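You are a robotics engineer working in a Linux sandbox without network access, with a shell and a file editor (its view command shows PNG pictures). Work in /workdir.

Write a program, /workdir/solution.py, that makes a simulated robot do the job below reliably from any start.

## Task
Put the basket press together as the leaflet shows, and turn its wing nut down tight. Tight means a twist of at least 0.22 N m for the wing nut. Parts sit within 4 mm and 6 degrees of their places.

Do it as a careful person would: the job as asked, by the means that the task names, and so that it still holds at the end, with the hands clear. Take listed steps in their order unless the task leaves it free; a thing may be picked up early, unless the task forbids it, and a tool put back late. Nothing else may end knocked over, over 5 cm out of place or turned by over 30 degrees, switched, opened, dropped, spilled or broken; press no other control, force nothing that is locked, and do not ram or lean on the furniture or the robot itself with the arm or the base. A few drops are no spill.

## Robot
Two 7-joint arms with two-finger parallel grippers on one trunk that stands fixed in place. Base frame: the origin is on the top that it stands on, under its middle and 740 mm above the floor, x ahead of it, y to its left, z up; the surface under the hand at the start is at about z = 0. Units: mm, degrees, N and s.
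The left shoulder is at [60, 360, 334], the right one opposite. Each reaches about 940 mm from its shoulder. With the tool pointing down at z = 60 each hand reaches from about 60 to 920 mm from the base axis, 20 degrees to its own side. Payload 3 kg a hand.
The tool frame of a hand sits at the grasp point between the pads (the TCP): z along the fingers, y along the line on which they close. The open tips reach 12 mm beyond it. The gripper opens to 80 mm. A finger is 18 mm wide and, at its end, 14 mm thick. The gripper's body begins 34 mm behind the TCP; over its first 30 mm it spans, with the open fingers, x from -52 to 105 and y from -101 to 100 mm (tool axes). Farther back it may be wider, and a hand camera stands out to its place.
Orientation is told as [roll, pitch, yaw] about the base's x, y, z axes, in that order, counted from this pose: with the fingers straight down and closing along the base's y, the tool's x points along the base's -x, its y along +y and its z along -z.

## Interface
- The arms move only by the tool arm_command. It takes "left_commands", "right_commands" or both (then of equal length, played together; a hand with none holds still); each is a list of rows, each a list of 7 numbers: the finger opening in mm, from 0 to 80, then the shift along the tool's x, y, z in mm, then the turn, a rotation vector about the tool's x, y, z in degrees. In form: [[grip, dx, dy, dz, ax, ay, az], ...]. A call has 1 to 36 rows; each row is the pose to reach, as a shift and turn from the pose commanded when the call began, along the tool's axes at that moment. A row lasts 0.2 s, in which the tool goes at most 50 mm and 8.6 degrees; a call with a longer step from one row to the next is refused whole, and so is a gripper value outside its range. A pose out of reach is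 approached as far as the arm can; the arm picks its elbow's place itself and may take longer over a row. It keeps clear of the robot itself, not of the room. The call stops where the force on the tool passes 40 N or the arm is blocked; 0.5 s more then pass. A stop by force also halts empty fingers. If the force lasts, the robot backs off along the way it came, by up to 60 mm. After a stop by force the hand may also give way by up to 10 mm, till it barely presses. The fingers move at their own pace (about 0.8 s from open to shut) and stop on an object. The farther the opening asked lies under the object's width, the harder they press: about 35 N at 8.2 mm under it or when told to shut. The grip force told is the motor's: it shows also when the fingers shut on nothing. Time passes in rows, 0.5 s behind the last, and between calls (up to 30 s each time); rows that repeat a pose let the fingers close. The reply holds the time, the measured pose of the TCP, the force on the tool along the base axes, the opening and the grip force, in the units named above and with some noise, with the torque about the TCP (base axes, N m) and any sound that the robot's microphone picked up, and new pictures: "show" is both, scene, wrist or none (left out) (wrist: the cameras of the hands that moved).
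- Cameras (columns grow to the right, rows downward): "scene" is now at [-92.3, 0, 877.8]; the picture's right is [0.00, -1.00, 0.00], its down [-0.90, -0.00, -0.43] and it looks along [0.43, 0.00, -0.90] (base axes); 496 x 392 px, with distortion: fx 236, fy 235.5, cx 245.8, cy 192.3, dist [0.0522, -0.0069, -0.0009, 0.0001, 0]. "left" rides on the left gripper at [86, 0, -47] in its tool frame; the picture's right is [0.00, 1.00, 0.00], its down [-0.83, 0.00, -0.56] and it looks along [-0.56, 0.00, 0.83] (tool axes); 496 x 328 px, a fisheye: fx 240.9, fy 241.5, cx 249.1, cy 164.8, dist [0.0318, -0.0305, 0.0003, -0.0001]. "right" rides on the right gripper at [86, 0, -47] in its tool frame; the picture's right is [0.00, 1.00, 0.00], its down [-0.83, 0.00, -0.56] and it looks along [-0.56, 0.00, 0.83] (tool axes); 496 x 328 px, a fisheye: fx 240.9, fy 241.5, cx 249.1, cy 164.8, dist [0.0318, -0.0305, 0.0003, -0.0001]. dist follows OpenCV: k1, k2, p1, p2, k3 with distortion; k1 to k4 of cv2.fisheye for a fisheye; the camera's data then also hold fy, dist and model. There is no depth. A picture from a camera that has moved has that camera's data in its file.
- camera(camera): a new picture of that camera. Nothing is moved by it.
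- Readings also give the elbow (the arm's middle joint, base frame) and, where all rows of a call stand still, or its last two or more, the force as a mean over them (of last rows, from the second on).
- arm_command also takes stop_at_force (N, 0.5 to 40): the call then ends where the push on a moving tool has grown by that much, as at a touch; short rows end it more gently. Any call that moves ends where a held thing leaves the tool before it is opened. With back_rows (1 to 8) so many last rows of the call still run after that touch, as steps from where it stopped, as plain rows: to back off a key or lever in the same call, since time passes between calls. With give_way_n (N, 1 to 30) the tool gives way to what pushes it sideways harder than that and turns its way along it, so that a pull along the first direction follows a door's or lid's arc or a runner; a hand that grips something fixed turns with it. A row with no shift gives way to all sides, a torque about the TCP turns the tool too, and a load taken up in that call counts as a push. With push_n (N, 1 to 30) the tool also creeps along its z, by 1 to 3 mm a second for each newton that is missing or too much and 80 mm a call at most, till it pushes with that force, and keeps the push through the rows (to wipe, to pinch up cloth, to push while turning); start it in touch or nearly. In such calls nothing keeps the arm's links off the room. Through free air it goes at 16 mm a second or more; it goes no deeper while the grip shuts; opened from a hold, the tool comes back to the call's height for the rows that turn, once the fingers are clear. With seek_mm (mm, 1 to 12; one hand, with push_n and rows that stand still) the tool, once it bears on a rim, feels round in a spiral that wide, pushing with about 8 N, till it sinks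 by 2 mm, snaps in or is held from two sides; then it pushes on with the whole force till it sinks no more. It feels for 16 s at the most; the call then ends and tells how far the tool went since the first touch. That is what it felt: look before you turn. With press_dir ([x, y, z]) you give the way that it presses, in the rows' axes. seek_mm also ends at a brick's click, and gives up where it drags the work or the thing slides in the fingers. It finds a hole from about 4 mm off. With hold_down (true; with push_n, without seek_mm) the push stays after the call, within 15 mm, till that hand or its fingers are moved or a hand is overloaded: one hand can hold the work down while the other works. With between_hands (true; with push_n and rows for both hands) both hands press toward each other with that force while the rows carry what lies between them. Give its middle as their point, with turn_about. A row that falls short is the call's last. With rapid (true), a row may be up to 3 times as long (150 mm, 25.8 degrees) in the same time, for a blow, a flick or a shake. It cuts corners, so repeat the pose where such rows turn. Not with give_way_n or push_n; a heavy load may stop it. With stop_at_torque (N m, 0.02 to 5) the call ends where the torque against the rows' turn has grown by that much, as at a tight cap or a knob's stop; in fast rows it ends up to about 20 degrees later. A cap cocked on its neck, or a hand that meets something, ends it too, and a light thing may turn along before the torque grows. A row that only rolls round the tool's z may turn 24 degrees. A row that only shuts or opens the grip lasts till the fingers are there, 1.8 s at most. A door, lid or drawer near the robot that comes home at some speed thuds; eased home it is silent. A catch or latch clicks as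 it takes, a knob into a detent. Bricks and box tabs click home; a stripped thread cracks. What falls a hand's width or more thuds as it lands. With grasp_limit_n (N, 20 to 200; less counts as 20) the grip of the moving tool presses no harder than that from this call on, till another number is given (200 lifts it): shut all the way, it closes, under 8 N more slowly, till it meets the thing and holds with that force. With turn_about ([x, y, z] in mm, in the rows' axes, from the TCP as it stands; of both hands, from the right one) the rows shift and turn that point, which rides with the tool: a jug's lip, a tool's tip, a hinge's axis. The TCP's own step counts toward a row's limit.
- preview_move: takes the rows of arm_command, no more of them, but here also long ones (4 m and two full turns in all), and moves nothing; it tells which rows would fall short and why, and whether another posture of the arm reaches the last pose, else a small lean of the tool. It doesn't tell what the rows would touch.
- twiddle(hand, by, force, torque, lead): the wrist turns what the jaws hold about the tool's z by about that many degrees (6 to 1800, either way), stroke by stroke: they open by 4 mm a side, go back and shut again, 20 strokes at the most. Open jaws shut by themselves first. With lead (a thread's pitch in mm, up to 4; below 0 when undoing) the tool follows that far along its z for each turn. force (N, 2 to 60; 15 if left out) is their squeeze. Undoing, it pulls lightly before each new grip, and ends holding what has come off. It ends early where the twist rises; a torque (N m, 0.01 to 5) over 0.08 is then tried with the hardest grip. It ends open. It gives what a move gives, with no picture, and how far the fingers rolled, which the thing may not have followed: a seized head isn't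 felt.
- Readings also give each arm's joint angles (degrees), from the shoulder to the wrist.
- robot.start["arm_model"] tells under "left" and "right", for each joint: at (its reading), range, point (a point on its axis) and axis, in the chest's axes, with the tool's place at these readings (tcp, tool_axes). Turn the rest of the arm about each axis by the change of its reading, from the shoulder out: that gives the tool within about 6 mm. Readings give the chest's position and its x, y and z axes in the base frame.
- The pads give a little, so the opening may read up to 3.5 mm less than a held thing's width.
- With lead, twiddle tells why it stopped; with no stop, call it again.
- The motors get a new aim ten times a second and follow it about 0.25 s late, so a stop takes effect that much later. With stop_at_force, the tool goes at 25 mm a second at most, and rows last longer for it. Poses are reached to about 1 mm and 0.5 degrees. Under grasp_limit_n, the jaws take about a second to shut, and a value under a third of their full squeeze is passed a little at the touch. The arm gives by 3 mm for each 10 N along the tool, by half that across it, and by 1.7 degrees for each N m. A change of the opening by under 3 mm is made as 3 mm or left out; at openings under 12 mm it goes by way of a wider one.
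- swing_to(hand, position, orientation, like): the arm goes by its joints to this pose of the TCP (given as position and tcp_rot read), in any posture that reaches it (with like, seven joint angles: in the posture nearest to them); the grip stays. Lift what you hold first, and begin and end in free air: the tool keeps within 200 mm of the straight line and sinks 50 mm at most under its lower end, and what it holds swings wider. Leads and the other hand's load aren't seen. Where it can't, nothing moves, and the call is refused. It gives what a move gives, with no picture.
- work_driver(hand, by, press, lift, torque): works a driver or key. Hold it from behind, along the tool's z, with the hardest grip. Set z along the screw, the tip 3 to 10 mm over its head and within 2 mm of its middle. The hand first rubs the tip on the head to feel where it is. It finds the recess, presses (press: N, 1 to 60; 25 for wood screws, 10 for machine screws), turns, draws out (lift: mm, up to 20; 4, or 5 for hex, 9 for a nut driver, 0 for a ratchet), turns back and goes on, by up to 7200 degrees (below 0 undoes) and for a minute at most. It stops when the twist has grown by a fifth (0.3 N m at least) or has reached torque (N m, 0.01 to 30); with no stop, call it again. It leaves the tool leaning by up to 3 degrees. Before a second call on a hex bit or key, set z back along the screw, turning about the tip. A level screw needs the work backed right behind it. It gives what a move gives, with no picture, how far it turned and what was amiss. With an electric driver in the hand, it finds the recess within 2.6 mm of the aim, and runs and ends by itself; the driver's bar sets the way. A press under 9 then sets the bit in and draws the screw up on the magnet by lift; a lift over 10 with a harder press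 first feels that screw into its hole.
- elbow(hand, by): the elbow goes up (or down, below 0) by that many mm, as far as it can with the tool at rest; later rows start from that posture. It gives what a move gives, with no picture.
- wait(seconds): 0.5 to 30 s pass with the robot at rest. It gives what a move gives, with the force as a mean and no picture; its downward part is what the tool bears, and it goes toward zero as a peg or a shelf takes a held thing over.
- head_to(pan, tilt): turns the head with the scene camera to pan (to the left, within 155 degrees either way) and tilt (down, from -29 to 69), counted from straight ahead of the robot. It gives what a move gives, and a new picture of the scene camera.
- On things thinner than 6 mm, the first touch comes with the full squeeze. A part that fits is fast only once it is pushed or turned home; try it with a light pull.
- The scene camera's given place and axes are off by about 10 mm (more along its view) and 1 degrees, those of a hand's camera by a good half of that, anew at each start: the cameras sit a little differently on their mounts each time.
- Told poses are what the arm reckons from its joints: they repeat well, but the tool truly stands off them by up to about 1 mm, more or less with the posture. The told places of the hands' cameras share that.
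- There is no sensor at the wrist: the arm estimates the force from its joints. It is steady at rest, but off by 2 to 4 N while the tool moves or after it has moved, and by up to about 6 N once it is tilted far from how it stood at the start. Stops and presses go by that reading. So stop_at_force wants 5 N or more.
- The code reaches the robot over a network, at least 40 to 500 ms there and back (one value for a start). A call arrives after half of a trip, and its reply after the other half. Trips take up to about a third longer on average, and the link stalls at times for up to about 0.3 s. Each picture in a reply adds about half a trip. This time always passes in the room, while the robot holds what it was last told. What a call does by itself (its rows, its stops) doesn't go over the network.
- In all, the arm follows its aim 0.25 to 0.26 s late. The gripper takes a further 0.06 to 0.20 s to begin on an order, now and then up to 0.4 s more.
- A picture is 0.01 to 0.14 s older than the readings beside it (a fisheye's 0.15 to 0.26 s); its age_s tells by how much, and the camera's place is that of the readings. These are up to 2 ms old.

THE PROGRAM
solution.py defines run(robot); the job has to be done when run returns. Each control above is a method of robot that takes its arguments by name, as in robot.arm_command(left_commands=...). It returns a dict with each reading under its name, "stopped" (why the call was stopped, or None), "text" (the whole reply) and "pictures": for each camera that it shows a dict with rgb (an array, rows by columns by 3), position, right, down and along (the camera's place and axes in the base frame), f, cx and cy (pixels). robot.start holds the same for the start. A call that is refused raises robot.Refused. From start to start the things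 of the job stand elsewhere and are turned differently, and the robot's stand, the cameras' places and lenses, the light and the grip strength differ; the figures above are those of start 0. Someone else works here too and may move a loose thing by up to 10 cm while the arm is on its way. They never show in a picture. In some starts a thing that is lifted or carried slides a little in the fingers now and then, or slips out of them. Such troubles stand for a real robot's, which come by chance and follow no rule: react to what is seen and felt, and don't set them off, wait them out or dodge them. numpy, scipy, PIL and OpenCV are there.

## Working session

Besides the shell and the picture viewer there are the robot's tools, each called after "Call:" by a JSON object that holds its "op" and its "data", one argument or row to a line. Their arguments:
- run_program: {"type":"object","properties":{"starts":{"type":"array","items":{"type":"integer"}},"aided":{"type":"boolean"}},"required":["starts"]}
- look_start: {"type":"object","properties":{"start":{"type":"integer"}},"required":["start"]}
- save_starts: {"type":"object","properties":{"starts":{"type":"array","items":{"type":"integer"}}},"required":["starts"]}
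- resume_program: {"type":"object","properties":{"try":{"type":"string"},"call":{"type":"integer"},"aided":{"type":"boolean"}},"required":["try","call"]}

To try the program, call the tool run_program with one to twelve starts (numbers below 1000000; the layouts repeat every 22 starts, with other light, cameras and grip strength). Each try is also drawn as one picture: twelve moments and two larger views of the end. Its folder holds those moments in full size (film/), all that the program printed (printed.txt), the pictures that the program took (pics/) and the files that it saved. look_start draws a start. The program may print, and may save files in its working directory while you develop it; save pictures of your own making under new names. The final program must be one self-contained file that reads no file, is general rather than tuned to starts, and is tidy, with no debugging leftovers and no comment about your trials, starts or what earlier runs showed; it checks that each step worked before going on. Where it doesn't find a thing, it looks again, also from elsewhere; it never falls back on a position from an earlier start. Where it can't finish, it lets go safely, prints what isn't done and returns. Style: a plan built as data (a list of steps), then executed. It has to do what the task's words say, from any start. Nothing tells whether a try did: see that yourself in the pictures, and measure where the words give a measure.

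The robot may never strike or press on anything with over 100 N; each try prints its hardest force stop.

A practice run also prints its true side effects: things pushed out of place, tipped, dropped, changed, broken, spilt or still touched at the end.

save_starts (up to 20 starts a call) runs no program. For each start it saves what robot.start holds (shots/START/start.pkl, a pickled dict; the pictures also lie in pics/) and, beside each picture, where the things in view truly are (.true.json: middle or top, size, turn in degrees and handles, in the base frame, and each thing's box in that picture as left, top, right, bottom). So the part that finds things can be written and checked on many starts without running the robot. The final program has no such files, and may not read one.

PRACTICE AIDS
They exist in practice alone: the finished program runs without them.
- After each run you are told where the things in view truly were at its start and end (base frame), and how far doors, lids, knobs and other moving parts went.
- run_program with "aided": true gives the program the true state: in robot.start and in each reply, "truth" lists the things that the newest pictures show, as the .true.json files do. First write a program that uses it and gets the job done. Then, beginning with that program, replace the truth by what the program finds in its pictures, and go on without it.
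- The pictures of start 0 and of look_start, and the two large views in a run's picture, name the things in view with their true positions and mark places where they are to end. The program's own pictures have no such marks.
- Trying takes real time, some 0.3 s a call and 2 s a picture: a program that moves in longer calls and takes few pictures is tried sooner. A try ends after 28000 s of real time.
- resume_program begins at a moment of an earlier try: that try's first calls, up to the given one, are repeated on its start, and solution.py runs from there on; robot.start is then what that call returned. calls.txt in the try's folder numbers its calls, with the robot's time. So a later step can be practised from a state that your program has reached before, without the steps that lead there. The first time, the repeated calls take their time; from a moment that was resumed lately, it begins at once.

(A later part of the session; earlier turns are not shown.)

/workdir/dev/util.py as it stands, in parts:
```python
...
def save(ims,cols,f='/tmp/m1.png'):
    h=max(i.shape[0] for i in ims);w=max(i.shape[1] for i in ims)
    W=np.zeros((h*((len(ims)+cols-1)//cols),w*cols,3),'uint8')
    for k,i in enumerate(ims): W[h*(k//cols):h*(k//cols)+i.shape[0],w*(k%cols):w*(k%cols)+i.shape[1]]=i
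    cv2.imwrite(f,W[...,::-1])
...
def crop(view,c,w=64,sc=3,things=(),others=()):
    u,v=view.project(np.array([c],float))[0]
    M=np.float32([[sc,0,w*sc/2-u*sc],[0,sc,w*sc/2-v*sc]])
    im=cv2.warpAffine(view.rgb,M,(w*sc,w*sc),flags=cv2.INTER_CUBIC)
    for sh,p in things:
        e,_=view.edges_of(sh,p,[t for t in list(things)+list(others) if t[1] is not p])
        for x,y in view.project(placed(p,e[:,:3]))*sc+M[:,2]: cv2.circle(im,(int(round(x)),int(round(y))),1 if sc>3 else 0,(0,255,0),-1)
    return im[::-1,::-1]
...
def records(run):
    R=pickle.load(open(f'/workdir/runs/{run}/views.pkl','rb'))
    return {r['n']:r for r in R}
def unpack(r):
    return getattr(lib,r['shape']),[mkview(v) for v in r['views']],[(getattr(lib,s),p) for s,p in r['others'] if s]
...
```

Call:
{"op": "run_program", "data": {
  "starts": [1,2,4,6,8,10,11,12,13,15,16,21],
  "aided": true
}}

```text
start 1: the program ran to its end; ended at 1243 s after 610 calls; force stops 0; side effects: none; picture: runs/027_start1/film.png
truly, at the start (base frame, mm): basket press middle [255.0, -76.0, 77.0], turned -174.0 degrees; oak stave middle [435.0, 266.0, 53.0], turned -91.0 degrees; oak stave middle [434.0, 208.0, 53.0], turned -91.0 degrees; oak stave middle [433.0, 150.0, 53.0], turned -91.0 degrees; oak stave middle [432.0, 92.0, 53.0], turned -91.0 degrees; oak stave middle [315.0, 268.0, 53.0], turned -91.0 degrees; oak stave middle [314.0, 210.0, 53.0], turned -91.0 degrees; oak stave middle [313.0, 152.0, 53.0], turned -91.0 degrees; oak stave middle [312.0, 94.0, 53.0], turned -91.0 degrees; pressing plate middle [237.0, -346.0, 25.0], turned 92.0 degrees; steel hoop middle [402.0, -289.0, 16.0], turned 78.0 degrees; pressing block middle [534.0, -457.0, 18.0], turned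 96.0 degrees; brass collar middle [311.0, -426.0, 15.0], turned 57.0 degrees; wing nut middle [194.0, -449.0, 24.0], turned -126.0 degrees; press leaflet middle [606.0, -118.0, 133.0], turned -89.0 degrees; fittings board middle [335.0, -419.0, 5.0], turned -87.0 degrees
truly, at the end (base frame, mm): basket press middle [256.0, -76.0, 77.0], turned -174.0 degrees; oak stave middle [221.0, -58.0, 73.0], turned -129.0 degrees; oak stave middle [211.0, -92.0, 73.0], turned -84.0 degrees; oak stave middle [303.0, -82.0, 73.0], turned -84.0 degrees; oak stave middle [293.0, -117.0, 73.0], turned -129.0 degrees; oak stave middle [252.0, -40.0, 73.0], turned 6.0 degrees; oak stave middle [286.0, -50.0, 73.0], turned -39.0 degrees; oak stave middle [262.0, -134.0, 73.0], turned -174.0 degrees; oak stave middle [227.0, -123.0, 73.0], turned -39.0 degrees; pressing plate middle [257.0, -87.0, 45.0], turned 142.0 degrees; steel hoop middle [259.0, -87.0, 111.0], turned 74.0 degrees; pressing block middle [257.0, -86.0, 95.0], turned 21.0 degrees; brass collar middle [257.0, -87.0, 135.0], turned 124.0 degrees; wing nut middle [257.0, -87.0, 153.0], turned -64.0 degrees; gilt-rimmed glass middle [312.0, -685.0, 51.0], turned -90.0 degrees; gilt-rimmed glass middle [312.0, -805.0, 51.0], turned -90.0 degrees
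Trouble when trying to put the hoop over the staves: the hoop is no longer where it was
ALL DONE
real 2560s cpu 208s calls 610

start 2: the program ran to its end; ended at 1096 s after 503 calls; force stops 0; side effects: none; picture: runs/027_start2/film.png
truly, at the start (base frame, mm): basket press middle [231.0, 47.0, 77.0], turned -151.0 degrees; oak stave middle [429.0, 435.0, 53.0], turned -89.0 degrees; oak stave middle [431.0, 377.0, 53.0], turned -89.0 degrees; oak stave middle [432.0, 319.0, 53.0], turned -89.0 degrees; oak stave middle [434.0, 261.0, 53.0], turned -89.0 degrees; oak stave middle [309.0, 432.0, 53.0], turned -89.0 degrees; oak stave middle [311.0, 374.0, 53.0], turned -89.0 degrees; oak stave middle [312.0, 316.0, 53.0], turned -89.0 degrees; oak stave middle [314.0, 258.0, 53.0], turned -89.0 degrees; pressing plate middle [177.0, -156.0, 21.0], turned 67.0 degrees; steel hoop middle [366.0, -188.0, 17.0], turned -180.0 degrees; pressing block middle [531.0, -244.0, 18.0], turned -90.0 degrees; brass collar middle [357.0, -378.0, 12.0], turned 179.0 degrees; wing nut middle [244.0, -365.0, 24.0], turned 96.0 degrees; stave board middle [342.0, 346.0, 12.0], turned -89.0 degrees; press leaflet middle [606.0, 55.0, 133.0], turned -90.0 degrees
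truly, at the end (base frame, mm): basket press middle [231.0, 47.0, 77.0], turned -151.0 degrees; oak stave middle [249.0, 83.0, 73.0], turned -15.0 degrees; oak stave middle [281.0, 25.0, 73.0], turned -106.0 degrees; oak stave middle [223.0, -8.0, 73.0], turned 164.0 degrees; oak stave middle [195.0, 14.0, 73.0], turned -61.0 degrees; oak stave middle [277.0, 61.0, 73.0], turned 119.0 degrees; oak stave middle [259.0, -3.0, 73.0], turned 29.0 degrees; oak stave middle [191.0, 51.0, 73.0], turned 74.0 degrees; oak stave middle [213.0, 79.0, 73.0], turned 29.0 degrees; pressing plate middle [236.0, 38.0, 45.0], turned 49.0 degrees; steel hoop middle [237.0, 37.0, 111.0], turned -165.0 degrees; pressing block middle [236.0, 38.0, 95.0], turned -136.0 degrees; brass collar middle [235.0, 38.0, 135.0], turned -180.0 degrees; wing nut middle [236.0, 38.0, 153.0], turned 96.0 degrees; gilt-rimmed glass middle [312.0, -655.0, 51.0], turned -90.0 degrees; gilt-rimmed glass middle [312.0, -535.0, 51.0], turned -90.0 degrees
ALL DONE
real 2381s cpu 161s calls 503

start 4: the program ran to its end; ended at 1127 s after 545 calls; force stops 0; side effects: none; picture: runs/027_start4/film.png
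truly, at the start (base frame, mm): basket press middle [261.0, -22.0, 77.0], turned -109.0 degrees; oak stave middle [429.0, 350.0, 53.0], turned -91.0 degrees; oak stave middle [428.0, 292.0, 53.0], turned -91.0 degrees; oak stave middle [428.0, 234.0, 53.0], turned -91.0 degrees; oak stave middle [427.0, 176.0, 53.0], turned -91.0 degrees; oak stave middle [309.0, 351.0, 53.0], turned -91.0 degrees; oak stave middle [308.0, 293.0, 53.0], turned -91.0 degrees; oak stave middle [308.0, 235.0, 53.0], turned -91.0 degrees; oak stave middle [307.0, 177.0, 53.0], turned -91.0 degrees; pressing plate middle [192.0, -264.0, 25.0], turned -22.0 degrees; steel hoop middle [345.0, -252.0, 17.0], turned 32.0 degrees; pressing block middle [526.0, -410.0, 18.0], turned -100.0 degrees; brass collar middle [394.0, -419.0, 11.0], turned 128.0 degrees; wing nut middle [236.0, -397.0, 24.0], turned -148.0 degrees; press leaflet middle [612.0, -26.0, 133.0], turned -92.0 degrees; fittings board middle [318.0, -293.0, 5.0], turned -86.0 degrees
truly, at the end (base frame, mm): basket press middle [261.0, -22.0, 77.0], turned -109.0 degrees; oak stave middle [251.0, 17.0, 73.0], turned -154.0 degrees; oak stave middle [313.0, -5.0, 73.0], turned -64.0 degrees; oak stave middle [292.0, -68.0, 73.0], turned -154.0 degrees; oak stave middle [229.0, -46.0, 73.0], turned -64.0 degrees; oak stave middle [286.0, 19.0, 73.0], turned -19.0 degrees; oak stave middle [315.0, -41.0, 73.0], turned -109.0 degrees; oak stave middle [256.0, -70.0, 73.0], turned -19.0 degrees; oak stave middle [227.0, -10.0, 73.0], turned -109.0 degrees; pressing plate middle [272.0, -25.0, 45.0], turned -26.0 degrees; steel hoop middle [273.0, -25.0, 111.0], turned 58.0 degrees; pressing block middle [272.0, -26.0,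 95.0], turned -19.0 degrees; brass collar middle [271.0, -25.0, 135.0], turned -43.0 degrees; wing nut middle [271.0, -26.0, 153.0], turned 175.0 degrees; gilt-rimmed glass middle [312.0, -585.0, 51.0], turned -90.0 degrees; gilt-rimmed glass middle [312.0, -705.0, 51.0], turned -90.0 degrees
Trouble when trying to put the block on the plate: stopped (right hand): the held thing left the tool; the commanded pose is now t
ALL DONE
real 2388s cpu 175s calls 545

start 6: the program ran to its end; ended at 1252 s after 558 calls; force stops 0; side effects: none; picture: runs/027_start6/film.png
truly, at the start (base frame, mm): basket press middle [376.0, 31.0, 77.0], turned -101.0 degrees; oak stave middle [430.0, 367.0, 53.0], turned -90.0 degrees; oak stave middle [430.0, 309.0, 53.0], turned -90.0 degrees; oak stave middle [430.0, 251.0, 53.0], turned -90.0 degrees; oak stave middle [430.0, 193.0, 53.0], turned -90.0 degrees; oak stave middle [310.0, 367.0, 53.0], turned -90.0 degrees; oak stave middle [310.0, 309.0, 53.0], turned -90.0 degrees; oak stave middle [310.0, 251.0, 53.0], turned -90.0 degrees; oak stave middle [310.0, 193.0, 53.0], turned -90.0 degrees; pressing plate middle [230.0, -162.0, 22.0], turned -114.0 degrees; steel hoop middle [412.0, -250.0, 17.0], turned -90.0 degrees; pressing block middle [367.0, -401.0, 45.0], turned -153.0 degrees; brass collar middle [312.0, -322.0, 15.0], turned -54.0 degrees; wing nut middle [217.0, -311.0, 24.0], turned -146.0 degrees; press leaflet middle [610.0, 6.0, 133.0], turned -92.0 degrees; stave board middle [340.0, 280.0, 12.0], turned -90.0 degrees
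truly, at the end (base frame, mm): basket press middle [376.0, 31.0, 77.0], turned -101.0 degrees; oak stave middle [396.0, 75.0, 73.0], turned -11.0 degrees; oak stave middle [432.0, 20.0, 73.0], turned -101.0 degrees; oak stave middle [378.0, -18.0, 73.0], turned -11.0 degrees; oak stave middle [341.0, 37.0, 73.0], turned -101.0 degrees; oak stave middle [361.0, 68.0, 73.0], turned 34.0 degrees; oak stave middle [426.0, 56.0, 73.0], turned -56.0 degrees; oak stave middle [413.0, -10.0, 73.0], turned -146.0 degrees; oak stave middle [348.0, 2.0, 73.0], turned -55.0 degrees; pressing plate middle [387.0, 29.0, 45.0], turned -113.0 degrees; steel hoop middle [388.0, 28.0, 111.0], turned -86.0 degrees; pressing block middle [388.0, 29.0, 95.0], turned -166.0 degrees; brass collar middle [386.0, 29.0, 135.0], turned 10.0 degrees; wing nut middle [387.0, 29.0, 153.0], turned 144.0 degrees; gilt-rimmed glass middle [312.0, -585.0, 51.0], turned -90.0 degrees; gilt-rimmed glass middle [312.0, -705.0, 51.0], turned -90.0 degrees
Trouble when trying to put the block on the plate: stopped (right hand): the held thing left the tool; the commanded pose is now t
ALL DONE
real 2486s cpu 187s calls 558

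start 8: the program ran to its end; ended at 1163 s after 539 calls; force stops 0; side effects: none; picture: runs/027_start8/film.png
truly, at the start (base frame, mm): basket press middle [308.0, -10.0, 77.0], turned -22.0 degrees; oak stave middle [441.0, 361.0, 53.0], turned -91.0 degrees; oak stave middle [440.0, 303.0, 53.0], turned -91.0 degrees; oak stave middle [439.0, 245.0, 53.0], turned -91.0 degrees; oak stave middle [439.0, 187.0, 53.0], turned -91.0 degrees; oak stave middle [321.0, 362.0, 53.0], turned -91.0 degrees; oak stave middle [320.0, 304.0, 53.0], turned -91.0 degrees; oak stave middle [319.0, 246.0, 53.0], turned -91.0 degrees; oak stave middle [319.0, 188.0, 53.0], turned -91.0 degrees; pressing plate middle [240.0, -274.0, 25.0], turned 3.0 degrees; steel hoop middle [396.0, -237.0, 17.0], turned -19.0 degrees; pressing block middle [434.0, -357.0, 45.0], turned -166.0 degrees; brass collar middle [370.0, -365.0, 15.0], turned 72.0 degrees; wing nut middle [162.0, -203.0, 14.0], turned 97.0 degrees; press leaflet middle [614.0, -17.0, 133.0], turned -90.0 degrees; fittings board middle [351.0, -300.0, 5.0], turned -90.0 degrees
truly, at the end (base frame, mm): basket press middle [308.0, -10.0, 77.0], turned -22.0 degrees; oak stave middle [269.0, -18.0, 73.0], turned -67.0 degrees; oak stave middle [293.0, 44.0, 73.0], turned -157.0 degrees; oak stave middle [355.0, 19.0, 73.0], turned -67.0 degrees; oak stave middle [330.0, -43.0, 73.0], turned -157.0 degrees; oak stave middle [268.0, 18.0, 73.0], turned 68.0 degrees; oak stave middle [329.0, 44.0, 73.0], turned -22.0 degrees; oak stave middle [355.0, -17.0, 73.0], turned -112.0 degrees; oak stave middle [294.0, -44.0, 73.0], turned -23.0 degrees; pressing plate middle [313.0, 0.0,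 45.0], turned 9.0 degrees; steel hoop middle [313.0, 0.0, 111.0], turned 4.0 degrees; pressing block middle [312.0, 1.0, 95.0], turned -128.0 degrees; brass collar middle [312.0, 0.0, 135.0], turned -176.0 degrees; wing nut middle [312.0, 0.0, 153.0], turned -10.0 degrees; gilt-rimmed glass middle [312.0, -585.0, 51.0], turned -90.0 degrees; gilt-rimmed glass middle [312.0, -705.0, 51.0], turned -90.0 degrees
ALL DONE
real 2408s cpu 167s calls 539

start 10: the program ran to its end; ended at 2360 s after 908 calls; force stops 0; side effects: none; picture: runs/027_start10/film.png
truly, at the start (base frame, mm): basket press middle [280.0, 7.0, 77.0], turned -85.0 degrees; oak stave middle [439.0, 383.0, 53.0], turned -94.0 degrees; oak stave middle [435.0, 325.0, 53.0], turned -94.0 degrees; oak stave middle [431.0, 267.0, 53.0], turned -94.0 degrees; oak stave middle [428.0, 209.0, 53.0], turned -94.0 degrees; oak stave middle [319.0, 391.0, 53.0], turned -94.0 degrees; oak stave middle [315.0, 333.0, 53.0], turned -94.0 degrees; oak stave middle [312.0, 275.0, 53.0], turned -94.0 degrees; oak stave middle [308.0, 217.0, 53.0], turned -94.0 degrees; pressing plate middle [155.0, -227.0, 20.0], turned 26.0 degrees; steel hoop middle [312.0, -186.0, 17.0], turned 99.0 degrees; pressing block middle [458.0, -404.0, 45.0], turned 15.0 degrees; brass collar middle [445.0, -206.0, 15.0], turned 157.0 degrees; wing nut middle [195.0, -311.0, 24.0], turned 6.0 degrees; press leaflet middle [613.0, 5.0, 133.0], turned -91.0 degrees; stave board middle [343.0, 302.0, 12.0], turned -94.0 degrees
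truly, at the end (base frame, mm): basket press middle [280.0, 7.0, 77.0], turned -85.0 degrees; oak stave middle [255.0, 38.0, 73.0], turned -129.0 degrees; oak stave middle [338.0, 12.0, 73.0], turned -85.0 degrees; oak stave middle [327.0, -23.0, 73.0], turned -130.0 degrees; oak stave middle [260.0, -28.0, 73.0], turned -40.0 degrees; oak stave middle [321.0, 44.0, 73.0], turned 140.0 degrees; oak stave middle [287.0, 54.0, 73.0], turned 5.0 degrees; oak stave middle [295.0, -39.0, 73.0], turned 5.0 degrees; oak stave middle [244.0, 4.0, 73.0], turned -85.0 degrees; pressing plate middle [291.0, 8.0, 45.0], turned -13.0 degrees; steel hoop middle [292.0, 7.0, 111.0], turned 90.0 degrees; pressing block middle [290.0, 8.0, 95.0], turned 80.0 degrees; brass collar middle [290.0, 8.0, 135.0], turned -138.0 degrees; wing nut middle [291.0, 8.0, 153.0], turned -18.0 degrees; gilt-rimmed glass middle [312.0, -585.0, 51.0], turned -90.0 degrees; gilt-rimmed glass middle [312.0, -705.0, 51.0], turned -90.0 degrees
Trouble when trying to fill stave slot 5: the top of the stave 5 is felt -7 mm off its place
Trouble when trying to fill stave slot 5: the stave 5 is nowhere to be seen
ALL DONE
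real 4520s cpu 602s calls 908

start 11: the program ran to its end; ended at 1080 s after 532 calls; force stops 1, the hardest at 40 N; side effects: none; picture: runs/027_start11/film.png
truly, at the start (base frame, mm): basket press middle [227.0, 23.0, 77.0], turned -97.0 degrees; oak stave middle [430.0, 367.0, 53.0], turned -90.0 degrees; oak stave middle [430.0, 309.0, 53.0], turned -90.0 degrees; oak stave middle [430.0, 251.0, 53.0], turned -90.0 degrees; oak stave middle [430.0, 193.0, 53.0], turned -90.0 degrees; oak stave middle [310.0, 367.0, 53.0], turned -90.0 degrees; oak stave middle [310.0, 309.0, 53.0], turned -90.0 degrees; oak stave middle [310.0, 251.0, 53.0], turned -90.0 degrees; oak stave middle [310.0, 193.0, 53.0], turned -90.0 degrees; pressing plate middle [193.0, -278.0, 23.0], turned 114.0 degrees; steel hoop middle [408.0, -217.0, 17.0], turned -83.0 degrees; pressing block middle [481.0, -376.0, 45.0], turned 136.0 degrees; brass collar middle [354.0, -318.0, 15.0], turned 116.0 degrees; wing nut middle [159.0, -183.0, 14.0], turned 23.0 degrees; press leaflet middle [610.0, -10.0, 133.0], turned -90.0 degrees; stave board middle [340.0, 280.0, 12.0], turned -90.0 degrees
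truly, at the end (base frame, mm): basket press middle [227.0, 24.0, 77.0], turned -97.0 degrees; oak stave middle [209.0, 59.0, 73.0], turned -141.0 degrees; oak stave middle [275.0, 51.0, 73.0], turned -52.0 degrees; oak stave middle [284.0, 17.0, 73.0], turned -96.0 degrees; oak stave middle [232.0, -24.0, 73.0], turned -7.0 degrees; oak stave middle [243.0, 69.0, 73.0], turned -7.0 degrees; oak stave middle [267.0, -15.0, 73.0], turned -141.0 degrees; oak stave middle [201.0, -7.0, 73.0], turned -52.0 degrees; oak stave middle [191.0, 28.0, 73.0], turned 84.0 degrees; pressing plate middle [238.0, 22.0, 45.0], turned 98.0 degrees; steel hoop middle [238.0, 22.0, 111.0], turned -44.0 degrees; pressing block middle [237.0, 22.0, 95.0], turned -156.0 degrees; brass collar middle [237.0, 22.0, 135.0], turned 130.0 degrees; wing nut middle [238.0, 22.0, 153.0], turned -19.0 degrees; gilt-rimmed glass middle [312.0, -585.0, 51.0], turned -90.0 degrees; gilt-rimmed glass middle [312.0, -705.0, 51.0], turned -90.0 degrees
ALL DONE
real 2313s cpu 161s calls 532

start 12: the program ran to its end; ended at 1014 s after 492 calls; force stops 0; side effects: none; picture: runs/027_start12/film.png
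truly, at the start (base frame, mm): basket press middle [265.0, 1.0, 77.0], turned 2.0 degrees; oak stave middle [436.0, 378.0, 53.0], turned -92.0 degrees; oak stave middle [434.0, 320.0, 53.0], turned -92.0 degrees; oak stave middle [432.0, 262.0, 53.0], turned -92.0 degrees; oak stave middle [430.0, 204.0, 53.0], turned -92.0 degrees; oak stave middle [316.0, 382.0, 53.0], turned -92.0 degrees; oak stave middle [314.0, 324.0, 53.0], turned -92.0 degrees; oak stave middle [312.0, 266.0, 53.0], turned -92.0 degrees; oak stave middle [310.0, 208.0, 53.0], turned -92.0 degrees; pressing plate middle [169.0, -209.0, 21.0], turned -156.0 degrees; steel hoop middle [415.0, -233.0, 17.0], turned -89.0 degrees; pressing block middle [479.0, -359.0, 45.0], turned 39.0 degrees; brass collar middle [317.0, -309.0, 15.0], turned -93.0 degrees; wing nut middle [249.0, -402.0, 24.0], turned 106.0 degrees; press leaflet middle [610.0, -10.0, 133.0], turned -90.0 degrees; stave board middle [343.0, 294.0, 12.0], turned -92.0 degrees
truly, at the end (base frame, mm): basket press middle [265.0, 0.0, 77.0], turned 2.0 degrees; oak stave middle [297.0, 46.0, 73.0], turned -43.0 degrees; oak stave middle [299.0, -21.0, 73.0], turned -133.0 degrees; oak stave middle [233.0, -23.0, 73.0], turned -43.0 degrees; oak stave middle [231.0, 43.0, 73.0], turned -133.0 degrees; oak stave middle [312.0, 13.0, 73.0], turned 92.0 degrees; oak stave middle [267.0, -36.0, 73.0], turned 2.0 degrees; oak stave middle [218.0, 9.0, 73.0], turned -88.0 degrees; oak stave middle [263.0, 58.0, 73.0], turned 2.0 degrees; pressing plate middle [265.0, 11.0, 45.0], turned -169.0 degrees; steel hoop middle [265.0, 11.0, 111.0], turned -72.0 degrees; pressing block middle [265.0, 12.0, 95.0], turned 101.0 degrees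; brass collar middle [265.0, 12.0, 135.0], turned -60.0 degrees; wing nut middle [265.0, 11.0, 153.0], turned 83.0 degrees; gilt-rimmed glass middle [312.0, -585.0, 51.0], turned -90.0 degrees; gilt-rimmed glass middle [312.0, -705.0, 51.0], turned -90.0 degrees
ALL DONE
real 2254s cpu 161s calls 491

start 13: the program ran to its end; ended at 1219 s after 547 calls; force stops 0; side effects: none; picture: runs/027_start13/film.png
truly, at the start (base frame, mm): basket press middle [255.0, 27.0, 77.0], turned 1.0 degrees; oak stave middle [440.0, 360.0, 53.0], turned -92.0 degrees; oak stave middle [438.0, 303.0, 53.0], turned -92.0 degrees; oak stave middle [436.0, 245.0, 53.0], turned -92.0 degrees; oak stave middle [434.0, 187.0, 53.0], turned -92.0 degrees; oak stave middle [320.0, 365.0, 53.0], turned -92.0 degrees; oak stave middle [318.0, 307.0, 53.0], turned -92.0 degrees; oak stave middle [316.0, 249.0, 53.0], turned -92.0 degrees; oak stave middle [314.0, 191.0, 53.0], turned -92.0 degrees; pressing plate middle [222.0, -184.0, 25.0], turned -97.0 degrees; steel hoop middle [403.0, -238.0, 17.0], turned 75.0 degrees; pressing block middle [533.0, -442.0, 19.0], turned -96.0 degrees; brass collar middle [379.0, -369.0, 15.0], turned -80.0 degrees; wing nut middle [205.0, -353.0, 24.0], turned 70.0 degrees; stave board middle [347.0, 277.0, 12.0], turned -92.0 degrees; press leaflet middle [620.0, -23.0, 133.0], turned -90.0 degrees
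truly, at the end (base frame, mm): basket press middle [255.0, 27.0, 77.0], turned 1.0 degrees; oak stave middle [288.0, 71.0, 73.0], turned -44.0 degrees; oak stave middle [302.0, 38.0, 73.0], turned -89.0 degrees; oak stave middle [223.0, 4.0, 73.0], turned -44.0 degrees; oak stave middle [208.0, 37.0, 73.0], turned -89.0 degrees; oak stave middle [289.0, 4.0, 73.0], turned 46.0 degrees; oak stave middle [256.0, -10.0, 73.0], turned 1.0 degrees; oak stave middle [222.0, 70.0, 73.0], turned -134.0 degrees; oak stave middle [255.0, 84.0, 73.0], turned 1.0 degrees; pressing plate middle [255.0, 38.0, 45.0], turned -96.0 degrees; steel hoop middle [256.0, 37.0, 111.0], turned 103.0 degrees; pressing block middle [255.0, 37.0, 95.0], turned -51.0 degrees; brass collar middle [255.0, 37.0, 135.0], turned 9.0 degrees; wing nut middle [255.0, 37.0, 153.0], turned 73.0 degrees; gilt-rimmed glass middle [312.0, -585.0, 51.0], turned -90.0 degrees; gilt-rimmed glass middle [312.0, -705.0, 51.0], turned -90.0 degrees
Trouble when trying to fill stave slot 6: the stave 6 has slipped
ALL DONE
real 2511s cpu 177s calls 547

start 15: the program ran to its end; ended at 1129 s after 516 calls; force stops 0; side effects: none; picture: runs/027_start15/film.png
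truly, at the start (base frame, mm): basket press middle [260.0, -11.0, 77.0], turned 47.0 degrees; oak stave middle [440.0, 371.0, 53.0], turned -91.0 degrees; oak stave middle [439.0, 313.0, 53.0], turned -91.0 degrees; oak stave middle [438.0, 256.0, 53.0], turned -91.0 degrees; oak stave middle [436.0, 198.0, 53.0], turned -91.0 degrees; oak stave middle [321.0, 375.0, 53.0], turned -91.0 degrees; oak stave middle [319.0, 317.0, 53.0], turned -91.0 degrees; oak stave middle [318.0, 259.0, 53.0], turned -91.0 degrees; oak stave middle [316.0, 201.0, 53.0], turned -91.0 degrees; pressing plate middle [187.0, -210.0, 24.0], turned 83.0 degrees; steel hoop middle [355.0, -271.0, 17.0], turned -82.0 degrees; pressing block middle [455.0, -384.0, 45.0], turned -123.0 degrees; brass collar middle [367.0, -425.0, 13.0], turned -134.0 degrees; wing nut middle [227.0, -353.0, 24.0], turned 125.0 degrees; press leaflet middle [609.0, 50.0, 133.0], turned -90.0 degrees; fittings board middle [340.0, -300.0, 5.0], turned -90.0 degrees
truly, at the end (base frame, mm): basket press middle [260.0, -11.0, 77.0], turned 47.0 degrees; oak stave middle [251.0, 43.0, 73.0], turned -178.0 degrees; oak stave middle [299.0, -2.0, 73.0], turned -87.0 degrees; oak stave middle [255.0, -51.0, 73.0], turned -178.0 degrees; oak stave middle [221.0, -38.0, 73.0], turned -43.0 degrees; oak stave middle [284.0, 30.0, 73.0], turned -42.0 degrees; oak stave middle [287.0, -36.0, 73.0], turned -133.0 degrees; oak stave middle [207.0, -5.0, 73.0], turned -88.0 degrees; oak stave middle [219.0, 28.0, 73.0], turned -133.0 degrees; pressing plate middle [252.0, -3.0, 45.0], turned 52.0 degrees; steel hoop middle [251.0, -5.0, 111.0], turned -62.0 degrees; pressing block middle [252.0, -3.0, 95.0], turned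 -61.0 degrees; brass collar middle [252.0, -3.0, 135.0], turned 48.0 degrees; wing nut middle [253.0, -4.0, 153.0], turned 97.0 degrees; gilt-rimmed glass middle [312.0, -585.0, 51.0], turned -90.0 degrees; gilt-rimmed glass middle [312.0, -705.0, 51.0], turned -90.0 degrees
ALL DONE
real 2321s cpu 160s calls 516

start 16: the program ran to its end; ended at 1904 s after 725 calls; force stops 0; side effects: none; picture: runs/027_start16/film.png
truly, at the start (base frame, mm): basket press middle [253.0, 2.0, 77.0], turned -120.0 degrees; oak stave middle [430.0, 367.0, 53.0], turned -90.0 degrees; oak stave middle [430.0, 309.0, 53.0], turned -90.0 degrees; oak stave middle [430.0, 251.0, 53.0], turned -90.0 degrees; oak stave middle [430.0, 193.0, 53.0], turned -90.0 degrees; oak stave middle [310.0, 367.0, 53.0], turned -90.0 degrees; oak stave middle [310.0, 309.0, 53.0], turned -90.0 degrees; oak stave middle [310.0, 251.0, 53.0], turned -90.0 degrees; oak stave middle [310.0, 193.0, 53.0], turned -90.0 degrees; pressing plate middle [223.0, -291.0, 25.0], turned 96.0 degrees; steel hoop middle [354.0, -248.0, 17.0], turned 105.0 degrees; pressing block middle [428.0, -404.0, 45.0], turned -68.0 degrees; brass collar middle [312.0, -360.0, 15.0], turned -21.0 degrees; press leaflet middle [610.0, -10.0, 133.0], turned -90.0 degrees; fittings board middle [332.0, -303.0, 5.0], turned -82.0 degrees
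truly, at the end (base frame, mm): basket press middle [253.0, 2.0, 77.0], turned -120.0 degrees; oak stave middle [250.0, 42.0, 73.0], turned -165.0 degrees; oak stave middle [308.0, 10.0, 73.0], turned -75.0 degrees; oak stave middle [275.0, -48.0, 73.0], turned -164.0 degrees; oak stave middle [239.0, -44.0, 73.0], turned -30.0 degrees; oak stave middle [286.0, 38.0, 73.0], turned -30.0 degrees; oak stave middle [303.0, -26.0, 73.0], turned -119.0 degrees; oak stave middle [217.0, -15.0, 73.0], turned -75.0 degrees; oak stave middle [221.0, 21.0, 73.0], turned -120.0 degrees; pressing plate middle [263.0, -3.0, 45.0], turned 109.0 degrees; steel hoop middle [263.0, -3.0, 111.0], turned 121.0 degrees; pressing block middle [263.0, -2.0, 95.0], turned -7.0 degrees; brass collar middle [263.0, -2.0, 135.0], turned 116.0 degrees; wing nut middle [262.0, -3.0, 153.0], turned 78.0 degrees; gilt-rimmed glass middle [312.0, -585.0, 51.0], turned -90.0 degrees; gilt-rimmed glass middle [312.0, -705.0, 51.0], turned -90.0 degrees
Trouble when trying to put the plate on the spindle: the plate is no longer where it was
Trouble when trying to put the wing nut on the spindle: the nut cannot be held so as to fit it
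ALL DONE
real 3655s cpu 481s calls 725

start 21: the program ran to its end; ended at 1257 s after 526 calls; force stops 0; side effects: none; picture: runs/027_start21/film.png
truly, at the start (base frame, mm): basket press middle [364.0, -34.0, 77.0], turned -118.0 degrees; oak stave middle [443.0, 349.0, 53.0], turned -91.0 degrees; oak stave middle [441.0, 291.0, 53.0], turned -91.0 degrees; oak stave middle [440.0, 233.0, 53.0], turned -91.0 degrees; oak stave middle [439.0, 175.0, 53.0], turned -91.0 degrees; oak stave middle [323.0, 351.0, 53.0], turned -91.0 degrees; oak stave middle [321.0, 293.0, 53.0], turned -91.0 degrees; oak stave middle [320.0, 235.0, 53.0], turned -91.0 degrees; oak stave middle [319.0, 177.0, 53.0], turned -91.0 degrees; pressing plate middle [168.0, -184.0, 20.0], turned -166.0 degrees; steel hoop middle [415.0, -262.0, 17.0], turned -87.0 degrees; pressing block middle [474.0, -383.0, 45.0], turned -66.0 degrees; brass collar middle [355.0, -360.0, 15.0], turned 126.0 degrees; wing nut middle [210.0, -383.0, 24.0], turned 116.0 degrees; press leaflet middle [610.0, -10.0, 133.0], turned -90.0 degrees; fittings board middle [346.0, -315.0, 5.0], turned -87.0 degrees
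truly, at the end (base frame, mm): basket press middle [364.0, -34.0, 77.0], turned -118.0 degrees; oak stave middle [360.0, 6.0, 73.0], turned -163.0 degrees; oak stave middle [418.0, -25.0, 73.0], turned -73.0 degrees; oak stave middle [387.0, -84.0, 73.0], turned -163.0 degrees; oak stave middle [329.0, -53.0, 73.0], turned -73.0 degrees; oak stave middle [395.0, 2.0, 73.0], turned -28.0 degrees; oak stave middle [414.0, -61.0, 73.0], turned -118.0 degrees; oak stave middle [351.0, -80.0, 73.0], turned -28.0 degrees; oak stave middle [332.0, -17.0, 73.0], turned -118.0 degrees; pressing plate middle [373.0, -40.0, 45.0], turned 165.0 degrees; steel hoop middle [373.0, -39.0, 111.0], turned -86.0 degrees; pressing block middle [374.0, -39.0, 95.0], turned -19.0 degrees; brass collar middle [373.0, -39.0, 135.0], turned -170.0 degrees; wing nut middle [373.0, -39.0, 153.0], turned 66.0 degrees; gilt-rimmed glass middle [312.0, -585.0, 51.0], turned -90.0 degrees; gilt-rimmed glass middle [312.0, -705.0, 51.0], turned -90.0 degrees
ALL DONE
real 2529s cpu 159s calls 526
```

```bash
cd /workdir; cp -r src dev/src_027; cat > dev/lg <<'P'
#!/bin/bash
grep -v "sight_nut\|others \[\|plan [a-z 0-9]* None\|sees_press" /workdir/runs/$1/log.txt | sed 's/stopped in row \([0-9]*\).*/STOP\1/; s/, .press_dir.*}/}/; s/stop_at_//; s/true tilt/tt/' | cut -c1-${2:-150}
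P
chmod +x dev/lg; for d in runs/027_start*; do echo -n "${d#runs/027_} "; grep TWIST $d/log.txt | awk '{printf "%s@%s ",$2,$3}'; echo -n " hoop "; grep "PUSHED hoop" $d/log.txt | awk '{printf "%s ",$3}'; echo -n " refused "; grep -c REFUSED $d/log.txt; done; echo; dev/lg 027_start11 | grep -n "{} .*STOP\|STOPPED\|moved" ; grep -h "moved" runs/027_*/log.txt | cut -c1-110 | head; sort -n /tmp/mc0.txt /tmp/mc1.txt | grep -c FIT;  sort -n /tmp/mc0.txt /tmp/mc1.txt | grep -v FIT
```

```text
start1 -0.06@-0.9 0.49@-0.3 0.6@-0.7  hoop 0.7  refused 0
start10 0.26@-0.9 0.49@-0.6 0.36@-1.0 0.29@-0.9 0.29@-1.0 0.77@-0.9  hoop 0.3  refused 0
start11 0.13@-0.8 0.51@-0.9 0.81@-0.9  hoop 0.3  refused 0
start12 0.29@-0.5 0.48@-0.8 0.78@-0.4  hoop 0.1  refused 1
start13 0.01@6.8 0.01@2.2 0.14@-0.9 0.17@-0.4 0.95@-0.5 0.32@-0.9 1.35@-1.2  hoop 0.4  refused 0
start15 0.38@-1.1 0.23@-1.2 0.44@-1.2 0.49@-1.1  hoop 0.8  refused 0
start16 0.49@-0.8 0.36@-1.3 0.47@-1.3  hoop 0.9  refused 0
start2 0.51@0.1 0.72@-0.1  hoop 0.1  refused 0
start21 0.22@-0.2 0.07@-0.5 0.14@-0.7 0.39@-0.6 0.61@-0.6 0.93@-0.3  hoop 0.3  refused 0
start4 0.4@-0.1 0.14@-0.5 0.4@-0.6 0.36@-0.9 0.53@-0.5 0.42@-0.4  hoop 0.9  refused 0
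start6 0.29@-0.9 0.84@-1.3 0.31@-1.1 0.83@-1.3  hoop 0.3  refused 0
start8 0.4@-0.8 0.3@-0.9 0.36@-0.7 0.3@-0.7 0.78@-0.8 0.84@-0.8  hoop 0.4  refused 0

  REFUSED swing_to it found no way there; nothing moved from [1.5, -1.6, 56.6, 144.9, -24.7, 85.0, -20.3] to [
47
101 w3 r116 az21 up drag[0, 20] drag[0, 20] drag[-8, 18] drag[18, -8] DEAD 970s
105 w3 r115 az23 lying drag[0, 20] drag[0, 20] DEAD 173s
120 w3 r113 az23 lying drag[0, 20] drag[8, 18] DEAD 134s
```

```bash
cd /workdir; dev/lg 027_start10 | sed -n '/fill stave slot 5 after/,/slot 6 after/p' | sed 's/ t\[[^]]*\]//' | awk 'NR<=22 || /Trouble|plan|take|PUSHED/ || ($4>0.3 && /locate|inspect/)' | head -44
```

```text
== fill stave slot 5 after call 232 clock 511.8
  plan stave 5 (6.9, 'right', 'grip', 0, 'to', [337.0, 12.0, 72.0]) 0.4s
  #71 take STAVE 0.71 at [315.6 332.6  52. ] tilt 0.5 d [-0.2 -0.6 -0.1 -0.1 -0.3 -0. ] err [ 0.6 -0.4 -1. ] tt 0
    c242 r {'force': 8} p[315.2, 332.0, 95.4] f[0.0, 1.8, 1.0] w25.0  
    c243 r {} p[315.2, 331.9, 95.3] f[-0.1, 1.8, 1.0] w8.3  
    c245 r {'force': 14} p[315.4, 332.1, 135.7] f[0.8, 2.3, -0.9] w8.3  
  #72 check_hold STAVE 0.81 at [315.5 332.8  91.2] tilt 0.3 d [-0.   0.3 -1.7  0.  -0.3  0. ] err [ 0.5 -0.2 -1.8] tt 0
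  #73 check_hold STAVE 0.72 at [337.4  11.9 194.6] tilt 0.1 d [-0.3  0.   0.1  0.   0.3 -0. ] err [ 0.4 -0.1 -1.4] tt 0
  #75 check_hold STAVE 0.77 at [337.6   7.8  96.7] tilt 5.4 d [-4.3  0.3 -0.8  0.5  5.3 -0.2] err [ 0.6 -5.2 -2.3] tt 0
  #77 check_hold STAVE 0.41 at [337.7  12.3  97.8] tilt 0.2 d [-0.   0.1  0.   0.1  0.  -0. ] err [ 0.7 -4.7 -2.2] tt 6
    c258 r {'force': 10} p[338.2, 11.6, 130.2] f[-1.7, 1.1, 1.6] w8.3 STOP13
    c259 r {'force': 10} p[337.9, 11.7, 130.2] f[-0.3, 1.9, 0.5] w8.3 STOP4
  #79 check_hold STAVE 0.78 at [337.4  16.5 196.4] tilt 5.7 d [ 4.5 -0.1  1.4 -0.2 -5.5  0.1] err [ 0.4 -0.5 -1.6] tt 6
  #81 check_hold STAVE 0.75 at [337.6   7.9  96.2] tilt 5.0 d [-3.9  0.4 -1.   0.6  5.1  0.1] err [ 0.6 -4.1 -2.8] tt 0
  #83 check_hold STAVE 0.57 at [337.1  13.6  96.3] tilt 0.1 d [ 1.9 -0.2 -0.9 -0.  -0.2 -0. ] err [ 0.1 -1.4 -3.7] tt 5
  #85 check_hold STAVE 0.52 at [338.1  11.1  97.4] tilt 0.1 d [-0.  -0.1 -0.  -0.1  0.  -0.1] err [ 0.1 -1.9 -3.6] tt 5
    c268 r {'force': 10} p[337.8, 9.6, 130.1] f[0.1, 2.0, 0.9] w8.3 STOP13
    c269 r {'force': 10} p[337.7, 9.6, 130.1] f[-0.5, 0.6, 1.0] w8.3 STOP5
  #87 check_hold STAVE 0.74 at [336.6  17.2 191.5] tilt 1.1 d [ 5.9 -0.3 -2.5  0.  -1.2  0. ] err [-0.4  4.2 -6.5] tt 5
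  #89 check_hold STAVE 0.72 at [338.4   8.2  96.3] tilt 7.1 d [-6.8  0.3 -0.8  0.9  7.5 -0.8] err [ 0.4 -2.8 -6.7] tt 4
  #91 check_hold STAVE 0.58 at [337.2  14.3  97.5] tilt 0.2 d [-0.1 -0.1 -0.  -0.1  0.1 -0.1] err [ 0.2 -1.7 -7.5] tt 11
    c276 r {'force': 10} p[337.0, 7.6, 129.1] f[-1.4, -0.7, 5.7] w8.3  
  PUSHED stave 5 -7.0
Trouble when trying to fill stave slot 5: the top of the stave 5 is felt -7 mm off its place
  #101 inspect STAVE 0.40 at [205.9 -50.9  33.3] tilt 73.7  err [-54.1 -22.9 -39.7] tt 0
  #103 locate STAVE 0.31 at [358.1  76.4  24. ] tilt 84.7  err [ 16.1  82.4 -51. ] tt 37
  #110 locate STAVE 0.43 at [430.5 269.9  28.2] tilt 86.6  err [ -4.5 -55.1 -24.8] tt 0
  #111 inspect STAVE 0.36 at [431.  262.1  22.6] tilt 96.4  err [ -4.  -62.9 -30.4] tt 0
  #115 locate STAVE 0.43 at [437.5 355.9  49.1] tilt 1.0  err [ -1.5 -27.1  -3.9] tt 0
Trouble when trying to fill stave slot 5: the stave 5 is nowhere to be seen
  #124 locate STAVE 0.31 at [339.6   0.1  77.6] tilt 26.0  err [-2.4  6.1  2.6] tt 37
  #125 inspect STAVE 0.68 at [341.6  -5.2  74.2] tilt 37.0  err [-0.4  0.8 -0.8] tt 37
  plan stave 5 (2.2, 'right', 'grip', 9, 'to', [420.0, -380.0, 53.0]) 4.1s
  #127 take STAVE 0.47 at [341.6  -5.2  74.3] tilt 37.1 d [-0.   0.   0.  -0.   0.1  0. ] err [-0.4  0.8 -0.7] tt 37
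  #130 inspect STAVE 0.82 at [ 420.4 -380.5   52.3] tilt 0.6  err [-0.6 -0.5 -0.7] tt 0
  plan stave 5 (3.4, 'right', 'grip', 0, 'to', [286.0, 55.0, 72.0]) 0.1s
  #131 take STAVE 0.84 at [ 420.9 -380.9   52.1] tilt 0.4 d [-0.4 -0.4 -0.4 -0.1 -0.4  0.1] err [-0.1 -0.9 -0.9] tt 0
  PUSHED stave 5 -0.0
```

```bash
cd /workdir/dev; export PYTHONPATH=$PYTHONPATH:/workdir/dev OMP_NUM_THREADS=1
cat > crops.py <<'P'
from util import *
R=records(sys.argv[1]);ims=[]
for a in sys.argv[2].split(','):
    n,_,k=a.partition('.');r=R[int(n)];sh,V,O=unpack(r);v=V[int(k or 0)]
    im=np.ascontiguousarray(crop(v,r['pose'][:3,3],int(sys.argv[3]),300//int(sys.argv[3]),[(sh,r['pose'])],O));cv2.putText(im,a,(5,20),0,.6,(255,255,0),2);ims.append(im)
save(ims,4)
P
python3 crops.py 027_start10 73,75,77,79 150; grep -n "40 N\|passe" ../runs/027_start11/log.txt ../runs/027_start11/calls.txt | cut -c1-260
```

```text
../runs/027_start11/log.txt:154:    c278 l {'stop_at_force': 10} p[275.1, 50.6, 127.5] f[0.9, -0.5, 0.8] t[0.15, 0.15, 0.11] w0.0 stopped in row 8 (left hand): the force on the tool passed its limit a 
```

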